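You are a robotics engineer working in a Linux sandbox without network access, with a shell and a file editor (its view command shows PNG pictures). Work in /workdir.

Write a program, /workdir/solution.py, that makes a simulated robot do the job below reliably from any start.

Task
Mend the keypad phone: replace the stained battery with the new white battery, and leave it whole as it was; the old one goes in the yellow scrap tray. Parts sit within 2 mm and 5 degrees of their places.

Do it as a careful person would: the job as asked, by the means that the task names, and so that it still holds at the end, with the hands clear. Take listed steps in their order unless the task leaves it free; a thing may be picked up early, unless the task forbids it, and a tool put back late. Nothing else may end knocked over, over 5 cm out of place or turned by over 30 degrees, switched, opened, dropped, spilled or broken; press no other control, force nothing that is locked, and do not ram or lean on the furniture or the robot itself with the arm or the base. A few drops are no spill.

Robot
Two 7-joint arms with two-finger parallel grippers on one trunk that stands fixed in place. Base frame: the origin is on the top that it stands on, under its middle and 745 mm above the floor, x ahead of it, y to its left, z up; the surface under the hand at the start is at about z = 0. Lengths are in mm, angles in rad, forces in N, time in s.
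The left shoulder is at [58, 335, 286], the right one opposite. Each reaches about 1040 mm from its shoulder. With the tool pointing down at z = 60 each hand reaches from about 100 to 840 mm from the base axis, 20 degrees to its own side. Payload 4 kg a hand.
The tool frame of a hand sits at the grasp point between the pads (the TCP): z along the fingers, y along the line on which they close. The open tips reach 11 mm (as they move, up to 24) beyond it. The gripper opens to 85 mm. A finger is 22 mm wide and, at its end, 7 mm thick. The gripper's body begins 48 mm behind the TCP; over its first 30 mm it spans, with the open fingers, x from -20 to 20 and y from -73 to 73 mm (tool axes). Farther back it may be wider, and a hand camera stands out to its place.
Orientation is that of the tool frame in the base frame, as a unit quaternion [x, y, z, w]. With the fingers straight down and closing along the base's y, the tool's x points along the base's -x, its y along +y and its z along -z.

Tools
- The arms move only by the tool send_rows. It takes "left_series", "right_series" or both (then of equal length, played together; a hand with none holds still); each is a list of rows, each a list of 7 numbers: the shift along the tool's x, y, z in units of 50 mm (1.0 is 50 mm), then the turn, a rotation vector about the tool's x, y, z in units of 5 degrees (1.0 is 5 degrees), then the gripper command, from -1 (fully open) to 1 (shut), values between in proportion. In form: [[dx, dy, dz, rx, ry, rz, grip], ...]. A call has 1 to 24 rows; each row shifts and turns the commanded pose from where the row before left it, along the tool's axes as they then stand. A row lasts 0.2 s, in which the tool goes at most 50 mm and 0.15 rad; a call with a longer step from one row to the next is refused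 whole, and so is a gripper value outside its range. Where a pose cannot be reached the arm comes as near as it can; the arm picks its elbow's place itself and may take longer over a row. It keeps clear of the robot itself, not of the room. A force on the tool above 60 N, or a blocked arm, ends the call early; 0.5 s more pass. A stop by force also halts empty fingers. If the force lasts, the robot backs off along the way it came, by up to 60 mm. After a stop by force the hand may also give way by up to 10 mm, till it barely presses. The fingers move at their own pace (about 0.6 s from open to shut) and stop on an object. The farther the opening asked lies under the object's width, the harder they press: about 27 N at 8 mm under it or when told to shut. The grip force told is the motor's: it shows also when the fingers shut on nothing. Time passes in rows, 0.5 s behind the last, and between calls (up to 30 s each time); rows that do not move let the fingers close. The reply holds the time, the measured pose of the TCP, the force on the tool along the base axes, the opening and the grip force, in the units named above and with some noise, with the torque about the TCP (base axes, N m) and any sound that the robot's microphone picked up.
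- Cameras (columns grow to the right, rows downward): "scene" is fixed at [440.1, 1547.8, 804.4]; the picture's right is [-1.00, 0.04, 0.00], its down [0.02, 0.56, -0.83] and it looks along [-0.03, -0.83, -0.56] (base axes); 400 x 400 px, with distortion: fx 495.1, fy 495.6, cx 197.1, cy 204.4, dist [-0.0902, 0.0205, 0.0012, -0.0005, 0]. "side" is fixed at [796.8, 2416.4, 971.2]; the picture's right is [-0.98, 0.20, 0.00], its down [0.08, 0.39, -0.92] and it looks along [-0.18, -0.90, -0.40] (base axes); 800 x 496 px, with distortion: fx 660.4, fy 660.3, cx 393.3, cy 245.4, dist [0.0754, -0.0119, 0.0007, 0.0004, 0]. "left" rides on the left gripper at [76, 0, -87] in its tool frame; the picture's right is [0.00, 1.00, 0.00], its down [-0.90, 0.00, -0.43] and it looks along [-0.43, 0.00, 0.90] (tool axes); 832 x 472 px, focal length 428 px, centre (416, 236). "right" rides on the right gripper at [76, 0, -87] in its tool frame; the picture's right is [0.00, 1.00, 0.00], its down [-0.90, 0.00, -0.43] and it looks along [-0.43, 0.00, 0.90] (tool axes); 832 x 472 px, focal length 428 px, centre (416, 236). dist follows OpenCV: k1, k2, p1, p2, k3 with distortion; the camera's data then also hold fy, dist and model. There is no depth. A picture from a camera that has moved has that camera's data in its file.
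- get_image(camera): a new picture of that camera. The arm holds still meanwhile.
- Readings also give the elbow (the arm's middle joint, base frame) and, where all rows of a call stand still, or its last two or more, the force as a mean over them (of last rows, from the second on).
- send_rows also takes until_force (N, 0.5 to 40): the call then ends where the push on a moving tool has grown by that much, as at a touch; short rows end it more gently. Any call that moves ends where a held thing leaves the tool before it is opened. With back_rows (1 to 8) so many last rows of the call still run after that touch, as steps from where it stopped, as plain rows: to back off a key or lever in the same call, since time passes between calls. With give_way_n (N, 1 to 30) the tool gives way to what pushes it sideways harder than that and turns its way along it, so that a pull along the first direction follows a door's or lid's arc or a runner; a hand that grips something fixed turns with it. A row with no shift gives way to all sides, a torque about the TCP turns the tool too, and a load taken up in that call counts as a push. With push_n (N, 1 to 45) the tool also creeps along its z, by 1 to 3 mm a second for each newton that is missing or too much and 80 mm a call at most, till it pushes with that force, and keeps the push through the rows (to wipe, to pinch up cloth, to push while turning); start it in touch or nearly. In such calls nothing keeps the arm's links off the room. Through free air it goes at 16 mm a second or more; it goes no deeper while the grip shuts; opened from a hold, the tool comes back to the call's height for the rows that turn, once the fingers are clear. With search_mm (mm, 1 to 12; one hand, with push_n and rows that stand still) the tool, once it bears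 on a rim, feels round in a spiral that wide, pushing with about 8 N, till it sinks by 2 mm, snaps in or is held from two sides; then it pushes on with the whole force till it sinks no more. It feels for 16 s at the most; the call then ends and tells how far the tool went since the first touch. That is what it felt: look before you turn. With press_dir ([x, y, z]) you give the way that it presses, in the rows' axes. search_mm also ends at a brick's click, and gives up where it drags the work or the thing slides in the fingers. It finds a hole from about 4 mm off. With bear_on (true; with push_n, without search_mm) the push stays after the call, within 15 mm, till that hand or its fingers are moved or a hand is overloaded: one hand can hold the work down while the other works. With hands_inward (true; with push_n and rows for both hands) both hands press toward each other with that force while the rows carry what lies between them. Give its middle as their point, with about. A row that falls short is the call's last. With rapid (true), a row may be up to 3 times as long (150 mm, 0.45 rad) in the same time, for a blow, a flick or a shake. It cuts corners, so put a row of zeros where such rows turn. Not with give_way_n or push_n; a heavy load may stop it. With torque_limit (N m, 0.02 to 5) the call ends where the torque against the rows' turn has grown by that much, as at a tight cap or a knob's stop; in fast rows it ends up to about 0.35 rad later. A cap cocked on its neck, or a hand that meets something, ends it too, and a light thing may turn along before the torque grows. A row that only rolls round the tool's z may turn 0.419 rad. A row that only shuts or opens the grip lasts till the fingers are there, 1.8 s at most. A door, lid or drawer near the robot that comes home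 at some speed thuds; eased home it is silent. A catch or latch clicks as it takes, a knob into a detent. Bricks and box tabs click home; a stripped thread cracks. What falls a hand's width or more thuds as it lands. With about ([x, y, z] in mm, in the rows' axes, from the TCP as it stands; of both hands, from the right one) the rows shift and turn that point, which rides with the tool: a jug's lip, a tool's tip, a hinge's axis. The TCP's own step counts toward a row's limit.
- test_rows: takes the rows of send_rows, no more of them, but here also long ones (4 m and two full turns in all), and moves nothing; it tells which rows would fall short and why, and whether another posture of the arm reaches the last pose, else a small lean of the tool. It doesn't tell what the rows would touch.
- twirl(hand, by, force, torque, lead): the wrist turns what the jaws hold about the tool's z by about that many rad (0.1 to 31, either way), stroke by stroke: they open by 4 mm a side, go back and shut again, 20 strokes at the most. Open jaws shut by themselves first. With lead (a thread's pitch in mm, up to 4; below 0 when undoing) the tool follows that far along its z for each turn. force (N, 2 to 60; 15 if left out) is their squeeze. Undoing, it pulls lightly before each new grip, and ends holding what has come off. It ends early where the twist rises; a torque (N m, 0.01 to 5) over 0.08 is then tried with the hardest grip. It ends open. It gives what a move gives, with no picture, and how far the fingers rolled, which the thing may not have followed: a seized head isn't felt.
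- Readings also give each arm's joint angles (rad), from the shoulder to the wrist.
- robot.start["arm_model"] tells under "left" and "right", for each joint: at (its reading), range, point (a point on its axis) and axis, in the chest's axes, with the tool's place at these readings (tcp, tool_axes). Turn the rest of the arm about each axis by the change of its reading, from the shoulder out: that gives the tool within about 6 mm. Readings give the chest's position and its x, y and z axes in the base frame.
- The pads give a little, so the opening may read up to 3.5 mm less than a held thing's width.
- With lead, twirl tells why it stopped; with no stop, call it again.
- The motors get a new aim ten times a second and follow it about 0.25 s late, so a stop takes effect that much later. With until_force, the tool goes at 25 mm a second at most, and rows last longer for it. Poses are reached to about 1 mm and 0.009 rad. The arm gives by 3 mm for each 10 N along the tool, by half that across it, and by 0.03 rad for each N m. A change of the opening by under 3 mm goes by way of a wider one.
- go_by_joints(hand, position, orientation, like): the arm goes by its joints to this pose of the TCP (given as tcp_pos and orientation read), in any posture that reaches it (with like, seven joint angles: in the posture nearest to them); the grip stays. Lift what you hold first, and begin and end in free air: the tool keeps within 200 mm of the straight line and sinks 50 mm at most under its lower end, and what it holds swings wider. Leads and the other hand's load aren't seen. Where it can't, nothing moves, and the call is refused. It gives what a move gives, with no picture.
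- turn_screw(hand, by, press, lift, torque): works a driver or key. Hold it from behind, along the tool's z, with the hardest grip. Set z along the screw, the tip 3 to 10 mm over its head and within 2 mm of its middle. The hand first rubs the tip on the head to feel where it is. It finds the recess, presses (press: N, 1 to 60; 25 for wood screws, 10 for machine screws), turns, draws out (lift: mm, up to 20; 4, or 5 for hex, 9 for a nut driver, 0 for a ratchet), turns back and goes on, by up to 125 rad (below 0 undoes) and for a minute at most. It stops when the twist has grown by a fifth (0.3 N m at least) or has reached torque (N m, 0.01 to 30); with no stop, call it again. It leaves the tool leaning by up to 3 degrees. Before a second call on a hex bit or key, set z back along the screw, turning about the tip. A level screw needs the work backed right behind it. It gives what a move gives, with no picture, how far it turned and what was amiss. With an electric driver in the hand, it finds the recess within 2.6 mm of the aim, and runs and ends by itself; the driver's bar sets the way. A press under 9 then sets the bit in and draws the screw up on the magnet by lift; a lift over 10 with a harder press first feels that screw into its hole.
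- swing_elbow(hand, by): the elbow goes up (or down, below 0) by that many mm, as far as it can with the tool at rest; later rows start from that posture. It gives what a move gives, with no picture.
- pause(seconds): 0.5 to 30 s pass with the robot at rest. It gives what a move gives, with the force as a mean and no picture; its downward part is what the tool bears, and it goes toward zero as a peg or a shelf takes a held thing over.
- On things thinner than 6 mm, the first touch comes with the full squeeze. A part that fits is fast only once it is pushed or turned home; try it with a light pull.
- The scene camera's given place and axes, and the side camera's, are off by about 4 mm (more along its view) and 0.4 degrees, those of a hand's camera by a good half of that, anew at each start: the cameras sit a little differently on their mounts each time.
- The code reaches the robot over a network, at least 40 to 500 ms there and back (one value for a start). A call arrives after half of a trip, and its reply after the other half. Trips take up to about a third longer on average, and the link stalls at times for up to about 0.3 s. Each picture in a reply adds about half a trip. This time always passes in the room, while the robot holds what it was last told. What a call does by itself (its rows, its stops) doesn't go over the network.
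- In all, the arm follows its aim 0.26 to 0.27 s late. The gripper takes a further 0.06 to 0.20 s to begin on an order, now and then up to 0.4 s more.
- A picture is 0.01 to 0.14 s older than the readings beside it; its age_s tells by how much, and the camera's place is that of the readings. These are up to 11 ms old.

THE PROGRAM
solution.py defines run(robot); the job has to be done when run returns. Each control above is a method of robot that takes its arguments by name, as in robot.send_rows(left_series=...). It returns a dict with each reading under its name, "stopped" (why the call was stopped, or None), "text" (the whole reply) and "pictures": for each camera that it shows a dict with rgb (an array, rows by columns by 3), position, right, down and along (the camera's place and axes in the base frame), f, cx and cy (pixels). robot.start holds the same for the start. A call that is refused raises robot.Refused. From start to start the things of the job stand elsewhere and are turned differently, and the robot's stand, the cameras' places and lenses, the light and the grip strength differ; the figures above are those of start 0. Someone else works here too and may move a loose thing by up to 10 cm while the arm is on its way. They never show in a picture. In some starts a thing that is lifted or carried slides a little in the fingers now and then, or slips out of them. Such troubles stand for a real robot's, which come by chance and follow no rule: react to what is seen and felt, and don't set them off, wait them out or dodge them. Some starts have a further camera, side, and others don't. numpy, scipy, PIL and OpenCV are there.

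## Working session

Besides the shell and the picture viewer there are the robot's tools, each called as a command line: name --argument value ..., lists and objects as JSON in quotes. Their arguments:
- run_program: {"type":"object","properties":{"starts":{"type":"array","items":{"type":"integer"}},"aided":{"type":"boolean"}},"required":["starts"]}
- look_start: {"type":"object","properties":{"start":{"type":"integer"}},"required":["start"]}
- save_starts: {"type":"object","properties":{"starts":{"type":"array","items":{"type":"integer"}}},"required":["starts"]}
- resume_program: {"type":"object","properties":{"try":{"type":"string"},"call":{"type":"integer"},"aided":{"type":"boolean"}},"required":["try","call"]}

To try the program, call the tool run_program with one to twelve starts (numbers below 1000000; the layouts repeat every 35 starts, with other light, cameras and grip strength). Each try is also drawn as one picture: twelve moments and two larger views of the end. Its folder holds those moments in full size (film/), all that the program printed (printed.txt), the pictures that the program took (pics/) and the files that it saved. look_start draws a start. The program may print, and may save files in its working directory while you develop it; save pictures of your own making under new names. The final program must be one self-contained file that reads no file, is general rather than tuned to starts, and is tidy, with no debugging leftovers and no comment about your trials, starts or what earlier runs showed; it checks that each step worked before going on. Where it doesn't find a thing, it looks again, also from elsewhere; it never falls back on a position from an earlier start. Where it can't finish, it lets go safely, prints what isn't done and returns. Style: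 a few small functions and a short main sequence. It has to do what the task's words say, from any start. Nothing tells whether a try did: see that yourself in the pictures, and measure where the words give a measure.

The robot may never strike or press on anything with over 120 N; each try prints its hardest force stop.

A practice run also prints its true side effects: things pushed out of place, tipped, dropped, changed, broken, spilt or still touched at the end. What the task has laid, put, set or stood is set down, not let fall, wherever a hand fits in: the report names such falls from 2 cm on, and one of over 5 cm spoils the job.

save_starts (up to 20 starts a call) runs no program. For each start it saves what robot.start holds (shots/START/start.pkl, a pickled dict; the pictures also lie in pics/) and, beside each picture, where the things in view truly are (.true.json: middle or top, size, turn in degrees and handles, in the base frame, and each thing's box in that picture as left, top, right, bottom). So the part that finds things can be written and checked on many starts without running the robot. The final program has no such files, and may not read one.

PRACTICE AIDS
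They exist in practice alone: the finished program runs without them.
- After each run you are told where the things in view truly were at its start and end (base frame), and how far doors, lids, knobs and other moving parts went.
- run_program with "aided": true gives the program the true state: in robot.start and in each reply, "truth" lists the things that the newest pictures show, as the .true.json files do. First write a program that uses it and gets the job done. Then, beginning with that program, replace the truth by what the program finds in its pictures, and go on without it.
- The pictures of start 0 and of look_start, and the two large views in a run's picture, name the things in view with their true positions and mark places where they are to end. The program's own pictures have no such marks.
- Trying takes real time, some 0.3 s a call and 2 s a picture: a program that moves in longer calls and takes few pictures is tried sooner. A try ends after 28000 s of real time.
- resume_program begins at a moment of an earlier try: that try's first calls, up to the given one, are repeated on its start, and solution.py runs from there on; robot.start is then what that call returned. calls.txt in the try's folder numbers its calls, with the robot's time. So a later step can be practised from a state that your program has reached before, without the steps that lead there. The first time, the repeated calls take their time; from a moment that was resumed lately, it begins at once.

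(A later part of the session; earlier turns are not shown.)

run_program --starts '[117,118,119,120,121,122,123,124,176,181,31337,862001]' --aided false

```text
start 117: the program ran to its end; ended at 211 s after 145 calls; force stops 0; side effects: none; picture: runs/043_start117/film.png
truly, at the start (base frame, mm): white battery middle [587.0, 497.0, 16.0], turned -150.0 degrees; keypad phone middle [463.0, 520.0, 30.0], turned -135.0 degrees; red battery cover middle [463.0, 520.0, 35.0], turned -135.0 degrees; yellow scrap tray top [325.0, 396.0, 4.0], turned -135.0 degrees; iron phone holder middle [463.0, 520.0, 15.0], turned -135.0 degrees; battery rest middle [587.0, 497.0, 7.0], turned -150.0 degrees; scrap tray middle [325.0, 396.0, 14.0], turned -135.0 degrees; battery leaflet middle [670.0, 330.0, 133.0], turned -128.0 degrees; small yellow plug middle [771.0, 769.0, 4.0], turned -135.0 degrees; yellow lead middle [700.0, 877.0, 2.0]
truly, at the end (base frame, mm): white battery middle [457.0, 514.0, 34.0], turned -135.0 degrees; keypad phone middle [463.0, 520.0, 30.0], turned -135.0 degrees; red battery cover middle [463.0, 520.0, 35.0], turned -135.0 degrees; stained battery middle [325.0, 397.0, 7.0], turned -135.0 degrees; yellow scrap tray top [325.0, 396.0, 4.0], turned -135.0 degrees; iron phone holder middle [463.0, 520.0, 15.0], turned -135.0 degrees; battery rest middle [587.0, 497.0, 7.0], turned -150.0 degrees; scrap tray middle [325.0, 396.0, 14.0], turned -135.0 degrees; battery leaflet middle [670.0, 330.0, 133.0], turned -128.0 degrees
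done: find the phone and the parts
done: take the cover off
done: put the stained battery in the tray
done: fit the white battery
done: snap the cover on

start 118: the program ran to its end; ended at 227 s after 145 calls; force stops 0; side effects: none; picture: runs/043_start118/film.png
truly, at the start (base frame, mm): white battery middle [616.0, 604.0, 16.0], turned -145.0 degrees; keypad phone middle [463.0, 520.0, 30.0], turned -135.0 degrees; red battery cover middle [463.0, 520.0, 35.0], turned -135.0 degrees; yellow scrap tray top [325.0, 396.0, 4.0], turned -135.0 degrees; iron phone holder middle [463.0, 520.0, 15.0], turned -135.0 degrees; scrap tray middle [325.0, 396.0, 14.0], turned -135.0 degrees; battery leaflet middle [693.0, 395.0, 133.0], turned -129.0 degrees; battery rest middle [616.0, 604.0, 7.0], turned -145.0 degrees
truly, at the end (base frame, mm): white battery middle [457.0, 514.0, 34.0], turned -135.0 degrees; keypad phone middle [463.0, 520.0, 30.0], turned -135.0 degrees; red battery cover middle [463.0, 520.0, 35.0], turned -135.0 degrees; stained battery middle [326.0, 395.0, 7.0], turned -135.0 degrees; yellow scrap tray top [325.0, 396.0, 4.0], turned -135.0 degrees; iron phone holder middle [463.0, 520.0, 15.0], turned -135.0 degrees; battery rest middle [616.0, 604.0, 7.0], turned -145.0 degrees; scrap tray middle [325.0, 396.0, 14.0], turned -135.0 degrees; battery leaflet middle [693.0, 395.0, 133.0], turned -129.0 degrees; small yellow plug middle [771.0, 769.0, 4.0], turned -135.0 degrees
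done: find the phone and the parts
done: take the cover off
done: put the stained battery in the tray
done: fit the white battery
done: snap the cover on

start 119: the program ran to its end; ended at 223 s after 144 calls; force stops 0; side effects: none; picture: runs/043_start119/film.png
truly, at the start (base frame, mm): white battery middle [606.0, 640.0, 16.0], turned -99.0 degrees; keypad phone middle [463.0, 520.0, 30.0], turned -135.0 degrees; red battery cover middle [463.0, 520.0, 35.0], turned -135.0 degrees; yellow scrap tray top [325.0, 396.0, 4.0], turned -135.0 degrees; iron phone holder middle [463.0, 520.0, 15.0], turned -135.0 degrees; battery rest middle [606.0, 640.0, 7.0], turned -99.0 degrees; battery leaflet middle [563.0, 353.0, 133.0], turned -137.0 degrees; scrap tray middle [325.0, 396.0, 14.0], turned -135.0 degrees; small yellow plug middle [771.0, 769.0, 4.0], turned -135.0 degrees; yellow lead middle [700.0, 877.0, 2.0]
truly, at the end (base frame, mm): white battery middle [457.0, 513.0, 34.0], turned -135.0 degrees; keypad phone middle [463.0, 520.0, 30.0], turned -135.0 degrees; red battery cover middle [463.0, 520.0, 35.0], turned -135.0 degrees; stained battery middle [325.0, 396.0, 7.0], turned -135.0 degrees; yellow scrap tray top [325.0, 396.0, 4.0], turned -135.0 degrees; iron phone holder middle [463.0, 520.0, 15.0], turned -135.0 degrees; battery leaflet middle [563.0, 353.0, 133.0], turned -137.0 degrees; scrap tray middle [325.0, 396.0, 14.0], turned -135.0 degrees; battery rest middle [606.0, 640.0, 7.0], turned -99.0 degrees; small yellow plug middle [771.0, 769.0, 4.0], turned -135.0 degrees
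done: find the phone and the parts
done: take the cover off
done: put the stained battery in the tray
done: fit the white battery
done: snap the cover on

start 120: the program ran to its end; ended at 305 s after 176 calls; force stops 0; side effects: none; picture: runs/043_start120/film.png
truly, at the start (base frame, mm): white battery middle [577.0, 663.0, 16.0], turned -124.0 degrees; keypad phone middle [463.0, 520.0, 30.0], turned -135.0 degrees; red battery cover middle [463.0, 520.0, 35.0], turned -135.0 degrees; yellow scrap tray top [325.0, 396.0, 4.0], turned -135.0 degrees; iron phone holder middle [463.0, 520.0, 15.0], turned -135.0 degrees; battery leaflet middle [705.0, 429.0, 133.0], turned -136.0 degrees; scrap tray middle [325.0, 396.0, 14.0], turned -135.0 degrees; battery rest middle [577.0, 663.0, 7.0], turned -124.0 degrees
truly, at the end (base frame, mm): white battery middle [457.0, 514.0, 34.0], turned -135.0 degrees; keypad phone middle [463.0, 520.0, 30.0], turned -135.0 degrees; red battery cover middle [463.0, 520.0, 35.0], turned -135.0 degrees; stained battery middle [326.0, 397.0, 7.0], turned -135.0 degrees; yellow scrap tray top [325.0, 396.0, 4.0], turned -135.0 degrees; iron phone holder middle [463.0, 520.0, 15.0], turned -135.0 degrees; scrap tray middle [325.0, 396.0, 14.0], turned -135.0 degrees; battery rest middle [577.0, 663.0, 7.0], turned -124.0 degrees; battery leaflet middle [705.0, 429.0, 133.0], turned -136.0 degrees; small yellow plug middle [771.0, 769.0, 4.0], turned -135.0 degrees
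done: find the phone and the parts
done: take the cover off
the stained battery slipped out of the fingers
looking for the stained battery again
looking for the stained battery again
done: put the stained battery in the tray
done: fit the white battery
done: snap the cover on

start 121: the program ran to its end; ended at 309 s after 174 calls; force stops 0; side effects: none; picture: runs/043_start121/film.png
truly, at the start (base frame, mm): white battery middle [613.0, 642.0, 16.0], turned -127.0 degrees; keypad phone middle [463.0, 520.0, 30.0], turned -135.0 degrees; red battery cover middle [463.0, 520.0, 35.0], turned -135.0 degrees; yellow scrap tray top [325.0, 396.0, 4.0], turned -135.0 degrees; iron phone holder middle [463.0, 520.0, 15.0], turned -135.0 degrees; battery rest middle [613.0, 642.0, 7.0], turned -127.0 degrees; battery leaflet middle [656.0, 387.0, 133.0], turned -146.0 degrees; scrap tray middle [325.0, 396.0, 14.0], turned -135.0 degrees
truly, at the end (base frame, mm): white battery middle [457.0, 513.0, 34.0], turned -135.0 degrees; keypad phone middle [463.0, 520.0, 30.0], turned -135.0 degrees; red battery cover middle [463.0, 520.0, 35.0], turned -135.0 degrees; stained battery middle [325.0, 396.0, 7.0], turned -135.0 degrees; yellow scrap tray top [325.0, 396.0, 4.0], turned -135.0 degrees; iron phone holder middle [463.0, 520.0, 15.0], turned -135.0 degrees; battery leaflet middle [656.0, 387.0, 133.0], turned -146.0 degrees; scrap tray middle [325.0, 396.0, 14.0], turned -135.0 degrees; battery rest middle [613.0, 642.0, 7.0], turned -127.0 degrees; small yellow plug middle [771.0, 769.0, 4.0], turned -135.0 degrees
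done: find the phone and the parts
done: take the cover off
done: put the stained battery in the tray
done: fit the white battery
looking for the cover again
done: snap the cover on

start 122: the program ran to its end; ended at 200 s after 147 calls; force stops 0; side effects: none; picture: runs/043_start122/film.png
truly, at the start (base frame, mm): white battery middle [560.0, 697.0, 16.0], turned -146.0 degrees; keypad phone middle [463.0, 520.0, 30.0], turned -135.0 degrees; red battery cover middle [463.0, 520.0, 35.0], turned -135.0 degrees; yellow scrap tray top [325.0, 396.0, 4.0], turned -135.0 degrees; iron phone holder middle [463.0, 520.0, 15.0], turned -135.0 degrees; battery rest middle [560.0, 697.0, 7.0], turned -146.0 degrees; scrap tray middle [325.0, 396.0, 14.0], turned -135.0 degrees; battery leaflet middle [593.0, 319.0, 133.0], turned -116.0 degrees
truly, at the end (base frame, mm): white battery middle [456.0, 513.0, 34.0], turned -135.0 degrees; keypad phone middle [463.0, 520.0, 30.0], turned -135.0 degrees; red battery cover middle [463.0, 520.0, 35.0], turned -135.0 degrees; stained battery middle [326.0, 395.0, 7.0], turned -135.0 degrees; yellow scrap tray top [325.0, 396.0, 4.0], turned -135.0 degrees; iron phone holder middle [463.0, 520.0, 15.0], turned -135.0 degrees; battery leaflet middle [593.0, 319.0, 133.0], turned -116.0 degrees; scrap tray middle [325.0, 396.0, 14.0], turned -135.0 degrees; battery rest middle [560.0, 697.0, 7.0], turned -146.0 degrees; small yellow plug middle [771.0, 769.0, 4.0], turned -135.0 degrees
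done: find the phone and the parts
done: take the cover off
done: put the stained battery in the tray
done: fit the white battery
done: snap the cover on

start 123: the program ran to its end; ended at 214 s after 152 calls; force stops 0; side effects: none; picture: runs/043_start123/film.png
truly, at the start (base frame, mm): white battery middle [617.0, 650.0, 16.0], turned -164.0 degrees; keypad phone middle [463.0, 520.0, 30.0], turned -135.0 degrees; red battery cover middle [463.0, 520.0, 35.0], turned -135.0 degrees; yellow scrap tray top [325.0, 396.0, 4.0], turned -135.0 degrees; iron phone holder middle [463.0, 520.0, 15.0], turned -135.0 degrees; scrap tray middle [325.0, 396.0, 14.0], turned -135.0 degrees; battery leaflet middle [668.0, 380.0, 133.0], turned -122.0 degrees; battery rest middle [617.0, 650.0, 7.0], turned -164.0 degrees
truly, at the end (base frame, mm): white battery middle [457.0, 514.0, 34.0], turned -135.0 degrees; keypad phone middle [463.0, 520.0, 30.0], turned -135.0 degrees; red battery cover middle [463.0, 520.0, 35.0], turned -135.0 degrees; stained battery middle [325.0, 396.0, 7.0], turned -135.0 degrees; yellow scrap tray top [325.0, 396.0, 4.0], turned -135.0 degrees; iron phone holder middle [463.0, 520.0, 15.0], turned -135.0 degrees; scrap tray middle [325.0, 396.0, 14.0], turned -135.0 degrees; battery leaflet middle [668.0, 380.0, 133.0], turned -122.0 degrees; battery rest middle [617.0, 650.0, 7.0], turned -164.0 degrees; small yellow plug middle [771.0, 769.0, 4.0], turned -135.0 degrees
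done: find the phone and the parts
done: take the cover off
done: put the stained battery in the tray
done: fit the white battery
done: snap the cover on

start 124: the program ran to its end; ended at 216 s after 160 calls; force stops 0; side effects: none; picture: runs/043_start124/film.png
truly, at the start (base frame, mm): white battery middle [553.0, 712.0, 16.0], turned -113.0 degrees; keypad phone middle [463.0, 520.0, 30.0], turned -135.0 degrees; red battery cover middle [463.0, 520.0, 35.0], turned -135.0 degrees; yellow scrap tray top [325.0, 396.0, 4.0], turned -135.0 degrees; iron phone holder middle [463.0, 520.0, 15.0], turned -135.0 degrees; battery leaflet middle [620.0, 416.0, 133.0], turned -137.0 degrees; battery rest middle [553.0, 712.0, 7.0], turned -113.0 degrees; scrap tray middle [325.0, 396.0, 14.0], turned -135.0 degrees; small yellow plug middle [771.0, 769.0, 4.0], turned -135.0 degrees
truly, at the end (base frame, mm): white battery middle [457.0, 514.0, 34.0], turned -135.0 degrees; keypad phone middle [463.0, 520.0, 30.0], turned -135.0 degrees; red battery cover middle [463.0, 520.0, 35.0], turned -135.0 degrees; stained battery middle [325.0, 397.0, 7.0], turned -135.0 degrees; yellow scrap tray top [325.0, 396.0, 4.0], turned -135.0 degrees; iron phone holder middle [463.0, 520.0, 15.0], turned -135.0 degrees; battery leaflet middle [620.0, 416.0, 133.0], turned -137.0 degrees; scrap tray middle [325.0, 396.0, 14.0], turned -135.0 degrees; battery rest middle [553.0, 712.0, 7.0], turned -113.0 degrees; small yellow plug middle [771.0, 769.0, 4.0], turned -135.0 degrees
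done: find the phone and the parts
done: take the cover off
done: put the stained battery in the tray
done: fit the white battery
looking for the cover again
done: snap the cover on

start 176: the program ran to its end; ended at 237 s after 146 calls; force stops 0; side effects: none; picture: runs/043_start176/film.png
truly, at the start (base frame, mm): white battery middle [773.0, -442.0, 16.0], turned 132.0 degrees; keypad phone middle [625.0, -429.0, 30.0], turned 135.0 degrees; red battery cover middle [625.0, -429.0, 35.0], turned 135.0 degrees; yellow scrap tray top [502.0, -291.0, 4.0], turned 135.0 degrees; battery leaflet middle [452.0, -606.0, 133.0], turned 119.0 degrees; iron phone holder middle [625.0, -429.0, 15.0], turned 135.0 degrees; scrap tray middle [502.0, -291.0, 14.0], turned 135.0 degrees; battery rest middle [773.0, -442.0, 7.0], turned 132.0 degrees; purple phone middle [773.0, -846.0, 40.0], turned 135.0 degrees
truly, at the end (base frame, mm): white battery middle [618.0, -422.0, 34.0], turned 135.0 degrees; keypad phone middle [625.0, -429.0, 30.0], turned 135.0 degrees; red battery cover middle [625.0, -429.0, 35.0], turned 135.0 degrees; stained battery middle [502.0, -291.0, 7.0], turned 135.0 degrees; yellow scrap tray top [501.0, -291.0, 4.0], turned 135.0 degrees; iron phone holder middle [625.0, -429.0, 15.0], turned 135.0 degrees; battery rest middle [773.0, -442.0, 7.0], turned 132.0 degrees; scrap tray middle [501.0, -291.0, 14.0], turned 135.0 degrees; battery leaflet middle [452.0, -606.0, 133.0], turned 119.0 degrees; small yellow plug middle [874.0, -736.0, 4.0], turned 135.0 degrees
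done: find the phone and the parts
done: take the cover off
done: put the stained battery in the tray
done: fit the white battery
done: snap the cover on

start 181: the program ran to its end; ended at 244 s after 146 calls; force stops 0; side effects: none; picture: runs/043_start181/film.png
truly, at the start (base frame, mm): white battery middle [813.0, -454.0, 16.0], turned 125.0 degrees; keypad phone middle [626.0, -428.0, 30.0], turned 135.0 degrees; red battery cover middle [626.0, -428.0, 35.0], turned 135.0 degrees; yellow scrap tray top [502.0, -290.0, 4.0], turned 135.0 degrees; battery leaflet middle [457.0, -624.0, 133.0], turned 115.0 degrees; iron phone holder middle [626.0, -428.0, 15.0], turned 135.0 degrees; scrap tray middle [502.0, -290.0, 14.0], turned 135.0 degrees
truly, at the end (base frame, mm): white battery middle [620.0, -422.0, 34.0], turned 135.0 degrees; keypad phone middle [626.0, -428.0, 30.0], turned 135.0 degrees; red battery cover middle [626.0, -428.0, 35.0], turned 135.0 degrees; stained battery middle [502.0, -290.0, 7.0], turned 135.0 degrees; yellow scrap tray top [502.0, -290.0, 4.0], turned 135.0 degrees; iron phone holder middle [626.0, -428.0, 15.0], turned 135.0 degrees; scrap tray middle [502.0, -290.0, 14.0], turned 135.0 degrees; battery rest middle [813.0, -454.0, 7.0], turned 125.0 degrees; battery leaflet middle [457.0, -624.0, 133.0], turned 115.0 degrees; small yellow plug middle [875.0, -736.0, 4.0], turned 135.0 degrees
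done: find the phone and the parts
done: take the cover off
done: put the stained battery in the tray
done: fit the white battery
done: snap the cover on

start 31337: the program ran to its end; ended at 213 s after 154 calls; force stops 0; side effects: none; picture: runs/043_start31337/film.png
truly, at the start (base frame, mm): white battery middle [587.0, 497.0, 16.0], turned -150.0 degrees; keypad phone middle [463.0, 520.0, 30.0], turned -135.0 degrees; red battery cover middle [463.0, 520.0, 35.0], turned -135.0 degrees; yellow scrap tray top [325.0, 396.0, 4.0], turned -135.0 degrees; iron phone holder middle [463.0, 520.0, 15.0], turned -135.0 degrees; scrap tray middle [325.0, 396.0, 14.0], turned -135.0 degrees; battery rest middle [587.0, 497.0, 7.0], turned -150.0 degrees; battery leaflet middle [670.0, 330.0, 133.0], turned -128.0 degrees
truly, at the end (base frame, mm): white battery middle [457.0, 513.0, 34.0], turned -135.0 degrees; keypad phone middle [463.0, 520.0, 30.0], turned -135.0 degrees; red battery cover middle [463.0, 520.0, 35.0], turned -135.0 degrees; stained battery middle [325.0, 395.0, 7.0], turned -135.0 degrees; yellow scrap tray top [325.0, 396.0, 4.0], turned -135.0 degrees; iron phone holder middle [463.0, 520.0, 15.0], turned -135.0 degrees; battery rest middle [587.0, 497.0, 7.0], turned -150.0 degrees; scrap tray middle [325.0, 396.0, 14.0], turned -135.0 degrees; battery leaflet middle [670.0, 330.0, 133.0], turned -128.0 degrees; small yellow plug middle [771.0, 769.0, 4.0], turned -135.0 degrees
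done: find the phone and the parts
done: take the cover off
done: put the stained battery in the tray
done: fit the white battery
done: snap the cover on

start 862001: the program ran to its end; ended at 417 s after 265 calls; force stops 0; side effects: none; picture: runs/043_start862001/film.png
truly, at the start (base frame, mm): white battery middle [435.0, 680.0, 16.0], turned -174.0 degrees; keypad phone middle [463.0, 520.0, 30.0], turned -135.0 degrees; red battery cover middle [463.0, 520.0, 35.0], turned -135.0 degrees; yellow scrap tray top [325.0, 396.0, 4.0], turned -135.0 degrees; iron phone holder middle [463.0, 520.0, 15.0], turned -135.0 degrees; scrap tray middle [325.0, 396.0, 14.0], turned -135.0 degrees; battery rest middle [435.0, 680.0, 7.0], turned -174.0 degrees; battery leaflet middle [642.0, 357.0, 133.0], turned -117.0 degrees
truly, at the end (base frame, mm): white battery middle [457.0, 514.0, 34.0], turned -135.0 degrees; keypad phone middle [463.0, 520.0, 30.0], turned -135.0 degrees; red battery cover middle [463.0, 520.0, 35.0], turned -135.0 degrees; stained battery middle [322.0, 391.0, 7.0], turned -134.0 degrees; yellow scrap tray top [324.0, 395.0, 4.0], turned -135.0 degrees; iron phone holder middle [463.0, 520.0, 15.0], turned -135.0 degrees; battery rest middle [435.0, 680.0, 7.0], turned -174.0 degrees; battery leaflet middle [642.0, 357.0, 133.0], turned -117.0 degrees; scrap tray middle [324.0, 395.0, 14.0], turned -135.0 degrees; small yellow plug middle [771.0, 769.0, 4.0], turned -135.0 degrees
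done: find the phone and the parts
done: take the cover off
the stained battery slipped out of the fingers
looking for the stained battery again
looking for the stained battery again
done: put the stained battery in the tray
the white battery slipped out of the fingers
looking for the white battery again
looking for the white battery again
looking for the white battery again
done: fit the white battery
done: snap the cover on
```

```bash
cd /workdir && cp solution.py final_solution.py && mkdir -p backup/src_043 && cp src/*.py backup/src_043/ && cat recon.py | head -30; grep -n "get_image" runs/043_start121/calls.txt | tail -18 | cut -c1-80; ls runs/043_start121/pics | tail -32 | tr '\n' ' '
```

```text
import json, numpy as np, importlib.util, sys
from PIL import Image
spec=importlib.util.spec_from_file_location('S','final_solution.py' if len(sys.argv)<2 or not sys.argv[1].endswith('.py') else sys.argv[1]); S=importlib.util.module_from_spec(spec); spec.loader.exec_module(S)
from scipy.spatial.transform import Rotation as R
np.set_printoptions(precision=2,suppress=True,linewidth=200)
def show(p): return None if p is None else np.r_[p[:3,3],np.degrees(R.from_matrix(p[:3,:3]).as_euler('xyz'))]
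def campose(j):
    c=np.eye(4); c[:3]=np.transpose([j[k] for k in('right','down','along','position')]); return c
def nominal(run,hand='left'):
    j=json.load(open(f'runs/{run}/pics/000_{hand}.json'))
    c=campose(j); t=np.eye(4); t[:3,:3]=R.from_quat([0,1,0,0]).as_matrix()
    m=np.eye(4); m[:3,:3]=t[:3,:3].T@c[:3,:3]; m[:3,3]=[76,0,-87]
    return m
def view(run,n,gap=60,mount=np.eye(4),hand='left'):
    j=json.load(open(f'runs/{run}/pics/{n:03d}_{hand}.json'))
    j['rgb']=np.array(Image.open(f'runs/{run}/pics/{n:03d}_{hand}.png').convert('RGB'))
    tool=campose(j)@np.linalg.inv(nominal(run,hand))
    rep={'pictures':{hand:j},hand+'_orientation':R.from_matrix(tool[:3,:3]).as_quat(),hand+'_tcp_pos':tool[:3,3],hand+'_finger_gap':gap}
    return S.View(rep,hand,mount)
def calib(run,ns,guess):
    vs=[view(run,n,85) for n in ns]
    c=S.measure(vs[-2:],S.COVER,guess)
    c=S.levelled(c if c is not None else guess)
    return S.calibrate(vs,(S.COVER,S.HOLDER),(c,S.raised(c,-25)))
96:96 168.4 s get_image
101:101 174.7 s get_image
107:107 184.5 s get_image
109:109 186.5 s get_image
118:118 202.7 s get_image
123:123 208.9 s get_image
126:126 213.6 s get_image
130:130 219.7 s get_image
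133:133 224.9 s get_image
136:136 236.4 s get_image
140:140 250.9 s get_image
143:143 261.9 s get_image
148:148 270.7 s get_image
151:151 275.1 s get_image
155:155 280.4 s get_image
161:161 289.5 s get_image
163:163 291.5 s get_image
172:172 305.7 s get_image
130_left.json 130_left.png 132_left.json 132_left.png 142_left.json 142_left.png 148_left.json 148_left.png 151_left.json 151_left.png 156_left.json 156_left.png 159_left.json 159_left.png 163_left.json 163_left.png 168_left.json 168_left.png 172_left.json 172_left.png 177_left.json 177_left.png 180_left.json 180_left.png 185_left.json 185_left.png 191_left.json 191_left.png 193_left.json 193_left.png 203_left.json 203_left.png 
```

run_program --starts '[125,126,127,128,129,130,131,132,133,134,135,136]' --aided false

```text
start 125: the program ran to its end; ended at 201 s after 144 calls; force stops 0; side effects: none; picture: runs/044_start125/film.png
truly, at the start (base frame, mm): white battery middle [466.0, 668.0, 16.0], turned -122.0 degrees; keypad phone middle [463.0, 520.0, 30.0], turned -135.0 degrees; red battery cover middle [463.0, 520.0, 35.0], turned -135.0 degrees; yellow scrap tray top [325.0, 396.0, 4.0], turned -135.0 degrees; iron phone holder middle [463.0, 520.0, 15.0], turned -135.0 degrees; battery rest middle [466.0, 668.0, 7.0], turned -122.0 degrees; scrap tray middle [325.0, 396.0, 14.0], turned -135.0 degrees; battery leaflet middle [653.0, 372.0, 133.0], turned -134.0 degrees
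truly, at the end (base frame, mm): white battery middle [457.0, 513.0, 34.0], turned -135.0 degrees; keypad phone middle [463.0, 520.0, 30.0], turned -135.0 degrees; red battery cover middle [463.0, 520.0, 35.0], turned -135.0 degrees; stained battery middle [324.0, 397.0, 7.0], turned -135.0 degrees; yellow scrap tray top [325.0, 396.0, 4.0], turned -135.0 degrees; iron phone holder middle [463.0, 520.0, 15.0], turned -135.0 degrees; battery rest middle [466.0, 668.0, 7.0], turned -122.0 degrees; battery leaflet middle [653.0, 372.0, 133.0], turned -134.0 degrees; scrap tray middle [325.0, 396.0, 14.0], turned -135.0 degrees; small yellow plug middle [771.0, 769.0, 4.0], turned -135.0 degrees
done: find the phone and the parts
done: take the cover off
done: put the stained battery in the tray
done: fit the white battery
done: snap the cover on

start 126: the program ran to its end; ended at 514 s after 312 calls; force stops 0; side effects: none; picture: runs/044_start126/film.png
truly, at the start (base frame, mm): white battery middle [435.0, 680.0, 16.0], turned -174.0 degrees; keypad phone middle [463.0, 520.0, 30.0], turned -135.0 degrees; red battery cover middle [463.0, 520.0, 35.0], turned -135.0 degrees; yellow scrap tray top [325.0, 396.0, 4.0], turned -135.0 degrees; iron phone holder middle [463.0, 520.0, 15.0], turned -135.0 degrees; battery rest middle [435.0, 680.0, 7.0], turned -174.0 degrees; scrap tray middle [325.0, 396.0, 14.0], turned -135.0 degrees; battery leaflet middle [642.0, 357.0, 133.0], turned -117.0 degrees
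truly, at the end (base frame, mm): white battery middle [457.0, 513.0, 34.0], turned -135.0 degrees; keypad phone middle [463.0, 520.0, 30.0], turned -135.0 degrees; red battery cover middle [463.0, 520.0, 35.0], turned -135.0 degrees; stained battery middle [325.0, 396.0, 7.0], turned -135.0 degrees; yellow scrap tray top [325.0, 396.0, 4.0], turned -135.0 degrees; iron phone holder middle [463.0, 520.0, 15.0], turned -135.0 degrees; battery rest middle [435.0, 680.0, 7.0], turned -174.0 degrees; scrap tray middle [325.0, 396.0, 14.0], turned -135.0 degrees; battery leaflet middle [642.0, 357.0, 133.0], turned -117.0 degrees; small yellow plug middle [771.0, 769.0, 4.0], turned -135.0 degrees
done: find the phone and the parts
done: take the cover off
done: put the stained battery in the tray
the white battery slipped out of the fingers
looking for the white battery again
the white battery slipped out of the fingers
looking for the white battery again
the white battery slipped out of the fingers
looking for the white battery again
looking for the white battery again
done: fit the white battery
looking for the cover again
done: snap the cover on

start 127: the program ran to its end; ended at 229 s after 158 calls; force stops 0; side effects: none; picture: runs/044_start127/film.png
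truly, at the start (base frame, mm): white battery middle [582.0, 685.0, 16.0], turned -168.0 degrees; keypad phone middle [463.0, 520.0, 30.0], turned -135.0 degrees; red battery cover middle [463.0, 520.0, 35.0], turned -135.0 degrees; yellow scrap tray top [325.0, 396.0, 4.0], turned -135.0 degrees; iron phone holder middle [463.0, 520.0, 15.0], turned -135.0 degrees; scrap tray middle [325.0, 396.0, 14.0], turned -135.0 degrees; battery rest middle [582.0, 685.0, 7.0], turned -168.0 degrees; battery leaflet middle [711.0, 307.0, 133.0], turned -131.0 degrees
truly, at the end (base frame, mm): white battery middle [457.0, 513.0, 34.0], turned -135.0 degrees; keypad phone middle [463.0, 520.0, 30.0], turned -135.0 degrees; red battery cover middle [463.0, 520.0, 35.0], turned -135.0 degrees; stained battery middle [326.0, 395.0, 7.0], turned -135.0 degrees; yellow scrap tray top [325.0, 396.0, 4.0], turned -135.0 degrees; iron phone holder middle [463.0, 520.0, 15.0], turned -135.0 degrees; scrap tray middle [325.0, 396.0, 14.0], turned -135.0 degrees; battery rest middle [582.0, 685.0, 7.0], turned -168.0 degrees; battery leaflet middle [711.0, 307.0, 133.0], turned -131.0 degrees; small yellow plug middle [771.0, 769.0, 4.0], turned -135.0 degrees
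done: find the phone and the parts
done: take the cover off
done: put the stained battery in the tray
done: fit the white battery
done: snap the cover on

start 128: the program ran to its end; ended at 265 s after 161 calls; force stops 0; side effects: none; picture: runs/044_start128/film.png
truly, at the start (base frame, mm): white battery middle [464.0, 659.0, 16.0], turned -145.0 degrees; keypad phone middle [463.0, 520.0, 30.0], turned -135.0 degrees; red battery cover middle [463.0, 520.0, 35.0], turned -135.0 degrees; yellow scrap tray top [325.0, 396.0, 4.0], turned -135.0 degrees; battery leaflet middle [621.0, 270.0, 133.0], turned -136.0 degrees; iron phone holder middle [463.0, 520.0, 15.0], turned -135.0 degrees; battery rest middle [464.0, 659.0, 7.0], turned -145.0 degrees; scrap tray middle [325.0, 396.0, 14.0], turned -135.0 degrees
truly, at the end (base frame, mm): white battery middle [456.0, 514.0, 34.0], turned -135.0 degrees; keypad phone middle [463.0, 520.0, 30.0], turned -135.0 degrees; red battery cover middle [463.0, 520.0, 35.0], turned -135.0 degrees; stained battery middle [326.0, 395.0, 7.0], turned -135.0 degrees; yellow scrap tray top [325.0, 396.0, 4.0], turned -135.0 degrees; iron phone holder middle [463.0, 520.0, 15.0], turned -135.0 degrees; battery rest middle [464.0, 659.0, 7.0], turned -145.0 degrees; scrap tray middle [325.0, 396.0, 14.0], turned -135.0 degrees; battery leaflet middle [621.0, 270.0, 133.0], turned -136.0 degrees; small yellow plug middle [771.0, 769.0, 4.0], turned -135.0 degrees
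done: find the phone and the parts
done: take the cover off
done: put the stained battery in the tray
done: fit the white battery
looking for the cover again
done: snap the cover on

start 129: the program ran to its end; ended at 209 s after 150 calls; force stops 0; side effects: none; picture: runs/044_start129/film.png
truly, at the start (base frame, mm): white battery middle [578.0, 630.0, 16.0], turned -125.0 degrees; keypad phone middle [463.0, 520.0, 30.0], turned -135.0 degrees; red battery cover middle [463.0, 520.0, 35.0], turned -135.0 degrees; yellow scrap tray top [325.0, 396.0, 4.0], turned -135.0 degrees; iron phone holder middle [463.0, 520.0, 15.0], turned -135.0 degrees; battery leaflet middle [574.0, 330.0, 133.0], turned -133.0 degrees; battery rest middle [578.0, 630.0, 7.0], turned -125.0 degrees; scrap tray middle [325.0, 396.0, 14.0], turned -135.0 degrees
truly, at the end (base frame, mm): white battery middle [457.0, 514.0, 34.0], turned -135.0 degrees; keypad phone middle [463.0, 520.0, 30.0], turned -135.0 degrees; red battery cover middle [463.0, 520.0, 35.0], turned -135.0 degrees; stained battery middle [325.0, 397.0, 7.0], turned -135.0 degrees; yellow scrap tray top [325.0, 396.0, 4.0], turned -135.0 degrees; iron phone holder middle [463.0, 520.0, 15.0], turned -135.0 degrees; battery leaflet middle [574.0, 330.0, 133.0], turned -133.0 degrees; battery rest middle [578.0, 630.0, 7.0], turned -125.0 degrees; scrap tray middle [325.0, 396.0, 14.0], turned -135.0 degrees; small yellow plug middle [771.0, 769.0, 4.0], turned -135.0 degrees
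done: find the phone and the parts
done: take the cover off
done: put the stained battery in the tray
done: fit the white battery
done: snap the cover on

start 130: the program ran to its end; ended at 233 s after 144 calls; force stops 0; side effects: none; picture: runs/044_start130/film.png
truly, at the start (base frame, mm): white battery middle [404.0, 636.0, 16.0], turned -161.0 degrees; keypad phone middle [463.0, 520.0, 30.0], turned -135.0 degrees; red battery cover middle [463.0, 520.0, 35.0], turned -135.0 degrees; yellow scrap tray top [325.0, 396.0, 4.0], turned -135.0 degrees; iron phone holder middle [463.0, 520.0, 15.0], turned -135.0 degrees; battery rest middle [404.0, 636.0, 7.0], turned -161.0 degrees; scrap tray middle [325.0, 396.0, 14.0], turned -135.0 degrees; battery leaflet middle [680.0, 312.0, 133.0], turned -151.0 degrees; small yellow plug middle [771.0, 769.0, 4.0], turned -135.0 degrees
truly, at the end (base frame, mm): white battery middle [457.0, 513.0, 34.0], turned -135.0 degrees; keypad phone middle [463.0, 520.0, 30.0], turned -135.0 degrees; red battery cover middle [463.0, 520.0, 35.0], turned -135.0 degrees; stained battery middle [325.0, 397.0, 7.0], turned -135.0 degrees; yellow scrap tray top [325.0, 396.0, 4.0], turned -135.0 degrees; iron phone holder middle [463.0, 520.0, 15.0], turned -135.0 degrees; battery rest middle [404.0, 636.0, 7.0], turned -161.0 degrees; scrap tray middle [325.0, 396.0, 14.0], turned -135.0 degrees; battery leaflet middle [680.0, 312.0, 133.0], turned -151.0 degrees
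done: find the phone and the parts
done: take the cover off
done: put the stained battery in the tray
done: fit the white battery
done: snap the cover on

start 131: the program ran to its end; ended at 269 s after 146 calls; force stops 0; side effects: none; picture: runs/044_start131/film.png
truly, at the start (base frame, mm): white battery middle [621.0, 677.0, 16.0], turned -140.0 degrees; keypad phone middle [463.0, 520.0, 30.0], turned -135.0 degrees; red battery cover middle [463.0, 520.0, 35.0], turned -135.0 degrees; yellow scrap tray top [325.0, 396.0, 4.0], turned -135.0 degrees; iron phone holder middle [463.0, 520.0, 15.0], turned -135.0 degrees; battery rest middle [621.0, 677.0, 7.0], turned -140.0 degrees; battery leaflet middle [657.0, 404.0, 133.0], turned -129.0 degrees; scrap tray middle [325.0, 396.0, 14.0], turned -135.0 degrees
truly, at the end (base frame, mm): white battery middle [456.0, 514.0, 34.0], turned -135.0 degrees; keypad phone middle [463.0, 520.0, 30.0], turned -135.0 degrees; red battery cover middle [463.0, 520.0, 35.0], turned -135.0 degrees; stained battery middle [323.0, 397.0, 7.0], turned -135.0 degrees; yellow scrap tray top [325.0, 396.0, 4.0], turned -135.0 degrees; iron phone holder middle [463.0, 520.0, 15.0], turned -135.0 degrees; battery leaflet middle [657.0, 404.0, 133.0], turned -129.0 degrees; scrap tray middle [325.0, 396.0, 14.0], turned -135.0 degrees; battery rest middle [621.0, 677.0, 7.0], turned -140.0 degrees; small yellow plug middle [771.0, 769.0, 4.0], turned -135.0 degrees
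done: find the phone and the parts
done: take the cover off
done: put the stained battery in the tray
done: fit the white battery
done: snap the cover on

start 132: the program ran to its end; ended at 222 s after 151 calls; force stops 0; side effects: none; picture: runs/044_start132/film.png
truly, at the start (base frame, mm): white battery middle [598.0, 628.0, 16.0], turned -148.0 degrees; keypad phone middle [463.0, 520.0, 30.0], turned -135.0 degrees; red battery cover middle [463.0, 520.0, 35.0], turned -135.0 degrees; yellow scrap tray top [325.0, 396.0, 4.0], turned -135.0 degrees; iron phone holder middle [463.0, 520.0, 15.0], turned -135.0 degrees; battery rest middle [598.0, 628.0, 7.0], turned -148.0 degrees; battery leaflet middle [693.0, 444.0, 133.0], turned -143.0 degrees; scrap tray middle [325.0, 396.0, 14.0], turned -135.0 degrees
truly, at the end (base frame, mm): white battery middle [457.0, 513.0, 34.0], turned -135.0 degrees; keypad phone middle [463.0, 520.0, 30.0], turned -135.0 degrees; red battery cover middle [463.0, 520.0, 35.0], turned -135.0 degrees; stained battery middle [325.0, 397.0, 7.0], turned -135.0 degrees; yellow scrap tray top [325.0, 396.0, 4.0], turned -135.0 degrees; iron phone holder middle [463.0, 520.0, 15.0], turned -135.0 degrees; battery rest middle [598.0, 628.0, 7.0], turned -148.0 degrees; scrap tray middle [325.0, 396.0, 14.0], turned -135.0 degrees; battery leaflet middle [693.0, 444.0, 133.0], turned -143.0 degrees; small yellow plug middle [771.0, 769.0, 4.0], turned -135.0 degrees
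done: find the phone and the parts
done: take the cover off
done: put the stained battery in the tray
done: fit the white battery
done: snap the cover on

start 133: the program ran to its end; ended at 230 s after 144 calls; force stops 0; side effects: none; picture: runs/044_start133/film.png
truly, at the start (base frame, mm): white battery middle [444.0, 664.0, 16.0], turned -137.0 degrees; keypad phone middle [463.0, 520.0, 30.0], turned -135.0 degrees; red battery cover middle [463.0, 520.0, 35.0], turned -135.0 degrees; yellow scrap tray top [325.0, 396.0, 4.0], turned -135.0 degrees; iron phone holder middle [463.0, 520.0, 15.0], turned -135.0 degrees; scrap tray middle [325.0, 396.0, 14.0], turned -135.0 degrees; battery rest middle [444.0, 664.0, 7.0], turned -137.0 degrees; battery leaflet middle [650.0, 366.0, 133.0], turned -121.0 degrees
truly, at the end (base frame, mm): white battery middle [457.0, 514.0, 34.0], turned -135.0 degrees; keypad phone middle [463.0, 520.0, 30.0], turned -135.0 degrees; red battery cover middle [463.0, 520.0, 35.0], turned -135.0 degrees; stained battery middle [325.0, 395.0, 7.0], turned -135.0 degrees; yellow scrap tray top [325.0, 396.0, 4.0], turned -135.0 degrees; iron phone holder middle [463.0, 520.0, 15.0], turned -135.0 degrees; battery rest middle [444.0, 664.0, 7.0], turned -137.0 degrees; battery leaflet middle [650.0, 366.0, 133.0], turned -121.0 degrees; scrap tray middle [325.0, 396.0, 14.0], turned -135.0 degrees; small yellow plug middle [771.0, 769.0, 4.0], turned -135.0 degrees
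done: find the phone and the parts
done: take the cover off
done: put the stained battery in the tray
done: fit the white battery
done: snap the cover on

start 134: the program ran to its end; ended at 348 s after 238 calls; force stops 0; side effects: none; picture: runs/044_start134/film.png
truly, at the start (base frame, mm): white battery middle [569.0, 706.0, 16.0], turned -121.0 degrees; keypad phone middle [463.0, 520.0, 30.0], turned -135.0 degrees; red battery cover middle [463.0, 520.0, 35.0], turned -135.0 degrees; yellow scrap tray top [325.0, 396.0, 4.0], turned -135.0 degrees; iron phone holder middle [463.0, 520.0, 15.0], turned -135.0 degrees; battery rest middle [569.0, 706.0, 7.0], turned -121.0 degrees; scrap tray middle [325.0, 396.0, 14.0], turned -135.0 degrees; battery leaflet middle [636.0, 297.0, 133.0], turned -148.0 degrees
truly, at the end (base frame, mm): white battery middle [457.0, 514.0, 34.0], turned -135.0 degrees; keypad phone middle [463.0, 520.0, 30.0], turned -135.0 degrees; red battery cover middle [463.0, 520.0, 35.0], turned -135.0 degrees; stained battery middle [325.0, 397.0, 7.0], turned -135.0 degrees; yellow scrap tray top [325.0, 396.0, 4.0], turned -135.0 degrees; iron phone holder middle [463.0, 520.0, 15.0], turned -135.0 degrees; scrap tray middle [325.0, 396.0, 14.0], turned -135.0 degrees; battery rest middle [569.0, 706.0, 7.0], turned -121.0 degrees; battery leaflet middle [636.0, 297.0, 133.0], turned -148.0 degrees; small yellow plug middle [771.0, 769.0, 4.0], turned -135.0 degrees
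done: find the phone and the parts
the cover slipped out of the fingers
looking for the cover again
done: take the cover off
done: put the stained battery in the tray
the white battery slipped out of the fingers
looking for the white battery again
looking for the white battery again
done: fit the white battery
done: snap the cover on

start 135: the program ran to its end; ended at 212 s after 145 calls; force stops 0; side effects: none; picture: runs/044_start135/film.png
truly, at the start (base frame, mm): white battery middle [670.0, 610.0, 16.0], turned -139.0 degrees; keypad phone middle [463.0, 520.0, 30.0], turned -135.0 degrees; red battery cover middle [463.0, 520.0, 35.0], turned -135.0 degrees; yellow scrap tray top [325.0, 396.0, 4.0], turned -135.0 degrees; iron phone holder middle [463.0, 520.0, 15.0], turned -135.0 degrees; battery rest middle [670.0, 610.0, 7.0], turned -139.0 degrees; scrap tray middle [325.0, 396.0, 14.0], turned -135.0 degrees; battery leaflet middle [613.0, 298.0, 133.0], turned -132.0 degrees
truly, at the end (base frame, mm): white battery middle [457.0, 513.0, 34.0], turned -135.0 degrees; keypad phone middle [463.0, 520.0, 30.0], turned -135.0 degrees; red battery cover middle [463.0, 520.0, 35.0], turned -135.0 degrees; stained battery middle [326.0, 396.0, 7.0], turned -135.0 degrees; yellow scrap tray top [325.0, 396.0, 4.0], turned -135.0 degrees; iron phone holder middle [463.0, 520.0, 15.0], turned -135.0 degrees; scrap tray middle [325.0, 396.0, 14.0], turned -135.0 degrees; battery leaflet middle [613.0, 298.0, 133.0], turned -132.0 degrees; battery rest middle [670.0, 610.0, 7.0], turned -139.0 degrees; small yellow plug middle [771.0, 769.0, 4.0], turned -135.0 degrees
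done: find the phone and the parts
done: take the cover off
done: put the stained battery in the tray
done: fit the white battery
done: snap the cover on

start 136: the program ran to its end; ended at 248 s after 147 calls; force stops 0; side effects: none; picture: runs/044_start136/film.png
truly, at the start (base frame, mm): white battery middle [560.0, 652.0, 16.0], turned -130.0 degrees; keypad phone middle [463.0, 520.0, 30.0], turned -135.0 degrees; red battery cover middle [463.0, 520.0, 35.0], turned -135.0 degrees; yellow scrap tray top [325.0, 396.0, 4.0], turned -135.0 degrees; iron phone holder middle [463.0, 520.0, 15.0], turned -135.0 degrees; scrap tray middle [325.0, 396.0, 14.0], turned -135.0 degrees; battery leaflet middle [669.0, 414.0, 133.0], turned -122.0 degrees; battery rest middle [560.0, 652.0, 7.0], turned -130.0 degrees
truly, at the end (base frame, mm): white battery middle [457.0, 513.0, 34.0], turned -135.0 degrees; keypad phone middle [463.0, 520.0, 30.0], turned -135.0 degrees; red battery cover middle [463.0, 520.0, 35.0], turned -135.0 degrees; stained battery middle [326.0, 396.0, 7.0], turned -135.0 degrees; yellow scrap tray top [325.0, 396.0, 4.0], turned -135.0 degrees; iron phone holder middle [463.0, 520.0, 15.0], turned -135.0 degrees; battery rest middle [560.0, 652.0, 7.0], turned -130.0 degrees; battery leaflet middle [669.0, 414.0, 133.0], turned -122.0 degrees; scrap tray middle [325.0, 396.0, 14.0], turned -135.0 degrees; small yellow plug middle [771.0, 769.0, 4.0], turned -135.0 degrees
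done: find the phone and the parts
done: take the cover off
done: put the stained battery in the tray
done: fit the white battery
done: snap the cover on
```

```bash
cd /workdir && python3 - <<'E'
from PIL import Image
import numpy as np, cv2
ims=[]
for n in (151,156,159,163,168,172):
    im=np.array(Image.open(f'runs/043_start121/pics/{n}_left.png').convert('RGB')); cv2.putText(im,str(n),(5,25),0,.8,(255,255,0),2); ims.append(cv2.resize(im,None,fx=.7,fy=.7,interpolation=cv2.INTER_AREA))
Image.fromarray(np.vstack([np.hstack(ims[:3]),np.hstack(ims[3:])])).save('v1.png')
E
sed -n 120,150p runs/043_start121/calls.txt | cut -c1-90 | tr '\n' ';'
```

```text
120 206.1 s send_rows;121 207.2 s send_rows;122 208.6 s pause;123 208.9 s get_image;124 211.8 s send_rows;125 213.2 s pause;126 213.6 s get_image;127 215.7 s send_rows;128 218.0 s send_rows;129 219.4 s pause;130 219.7 s get_image;131 223.2 s send_rows;132 224.6 s pause;133 224.9 s get_image;134 234.7 s send_rows;135 236.0 s pause;136 236.4 s get_image;137 247.6 s send_rows;138 249.2 s send_rows;139 250.6 s pause;140 250.9 s get_image;141 260.1 s send_rows;142 261.5 s pause;143 261.9 s get_image;144 265.0 s send_rows;145 266.5 s send_rows;146 269.0 s send_rows;147 270.4 s pause;148 270.7 s get_image;149 273.4 s send_rows;150 274.8 s pause;
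```

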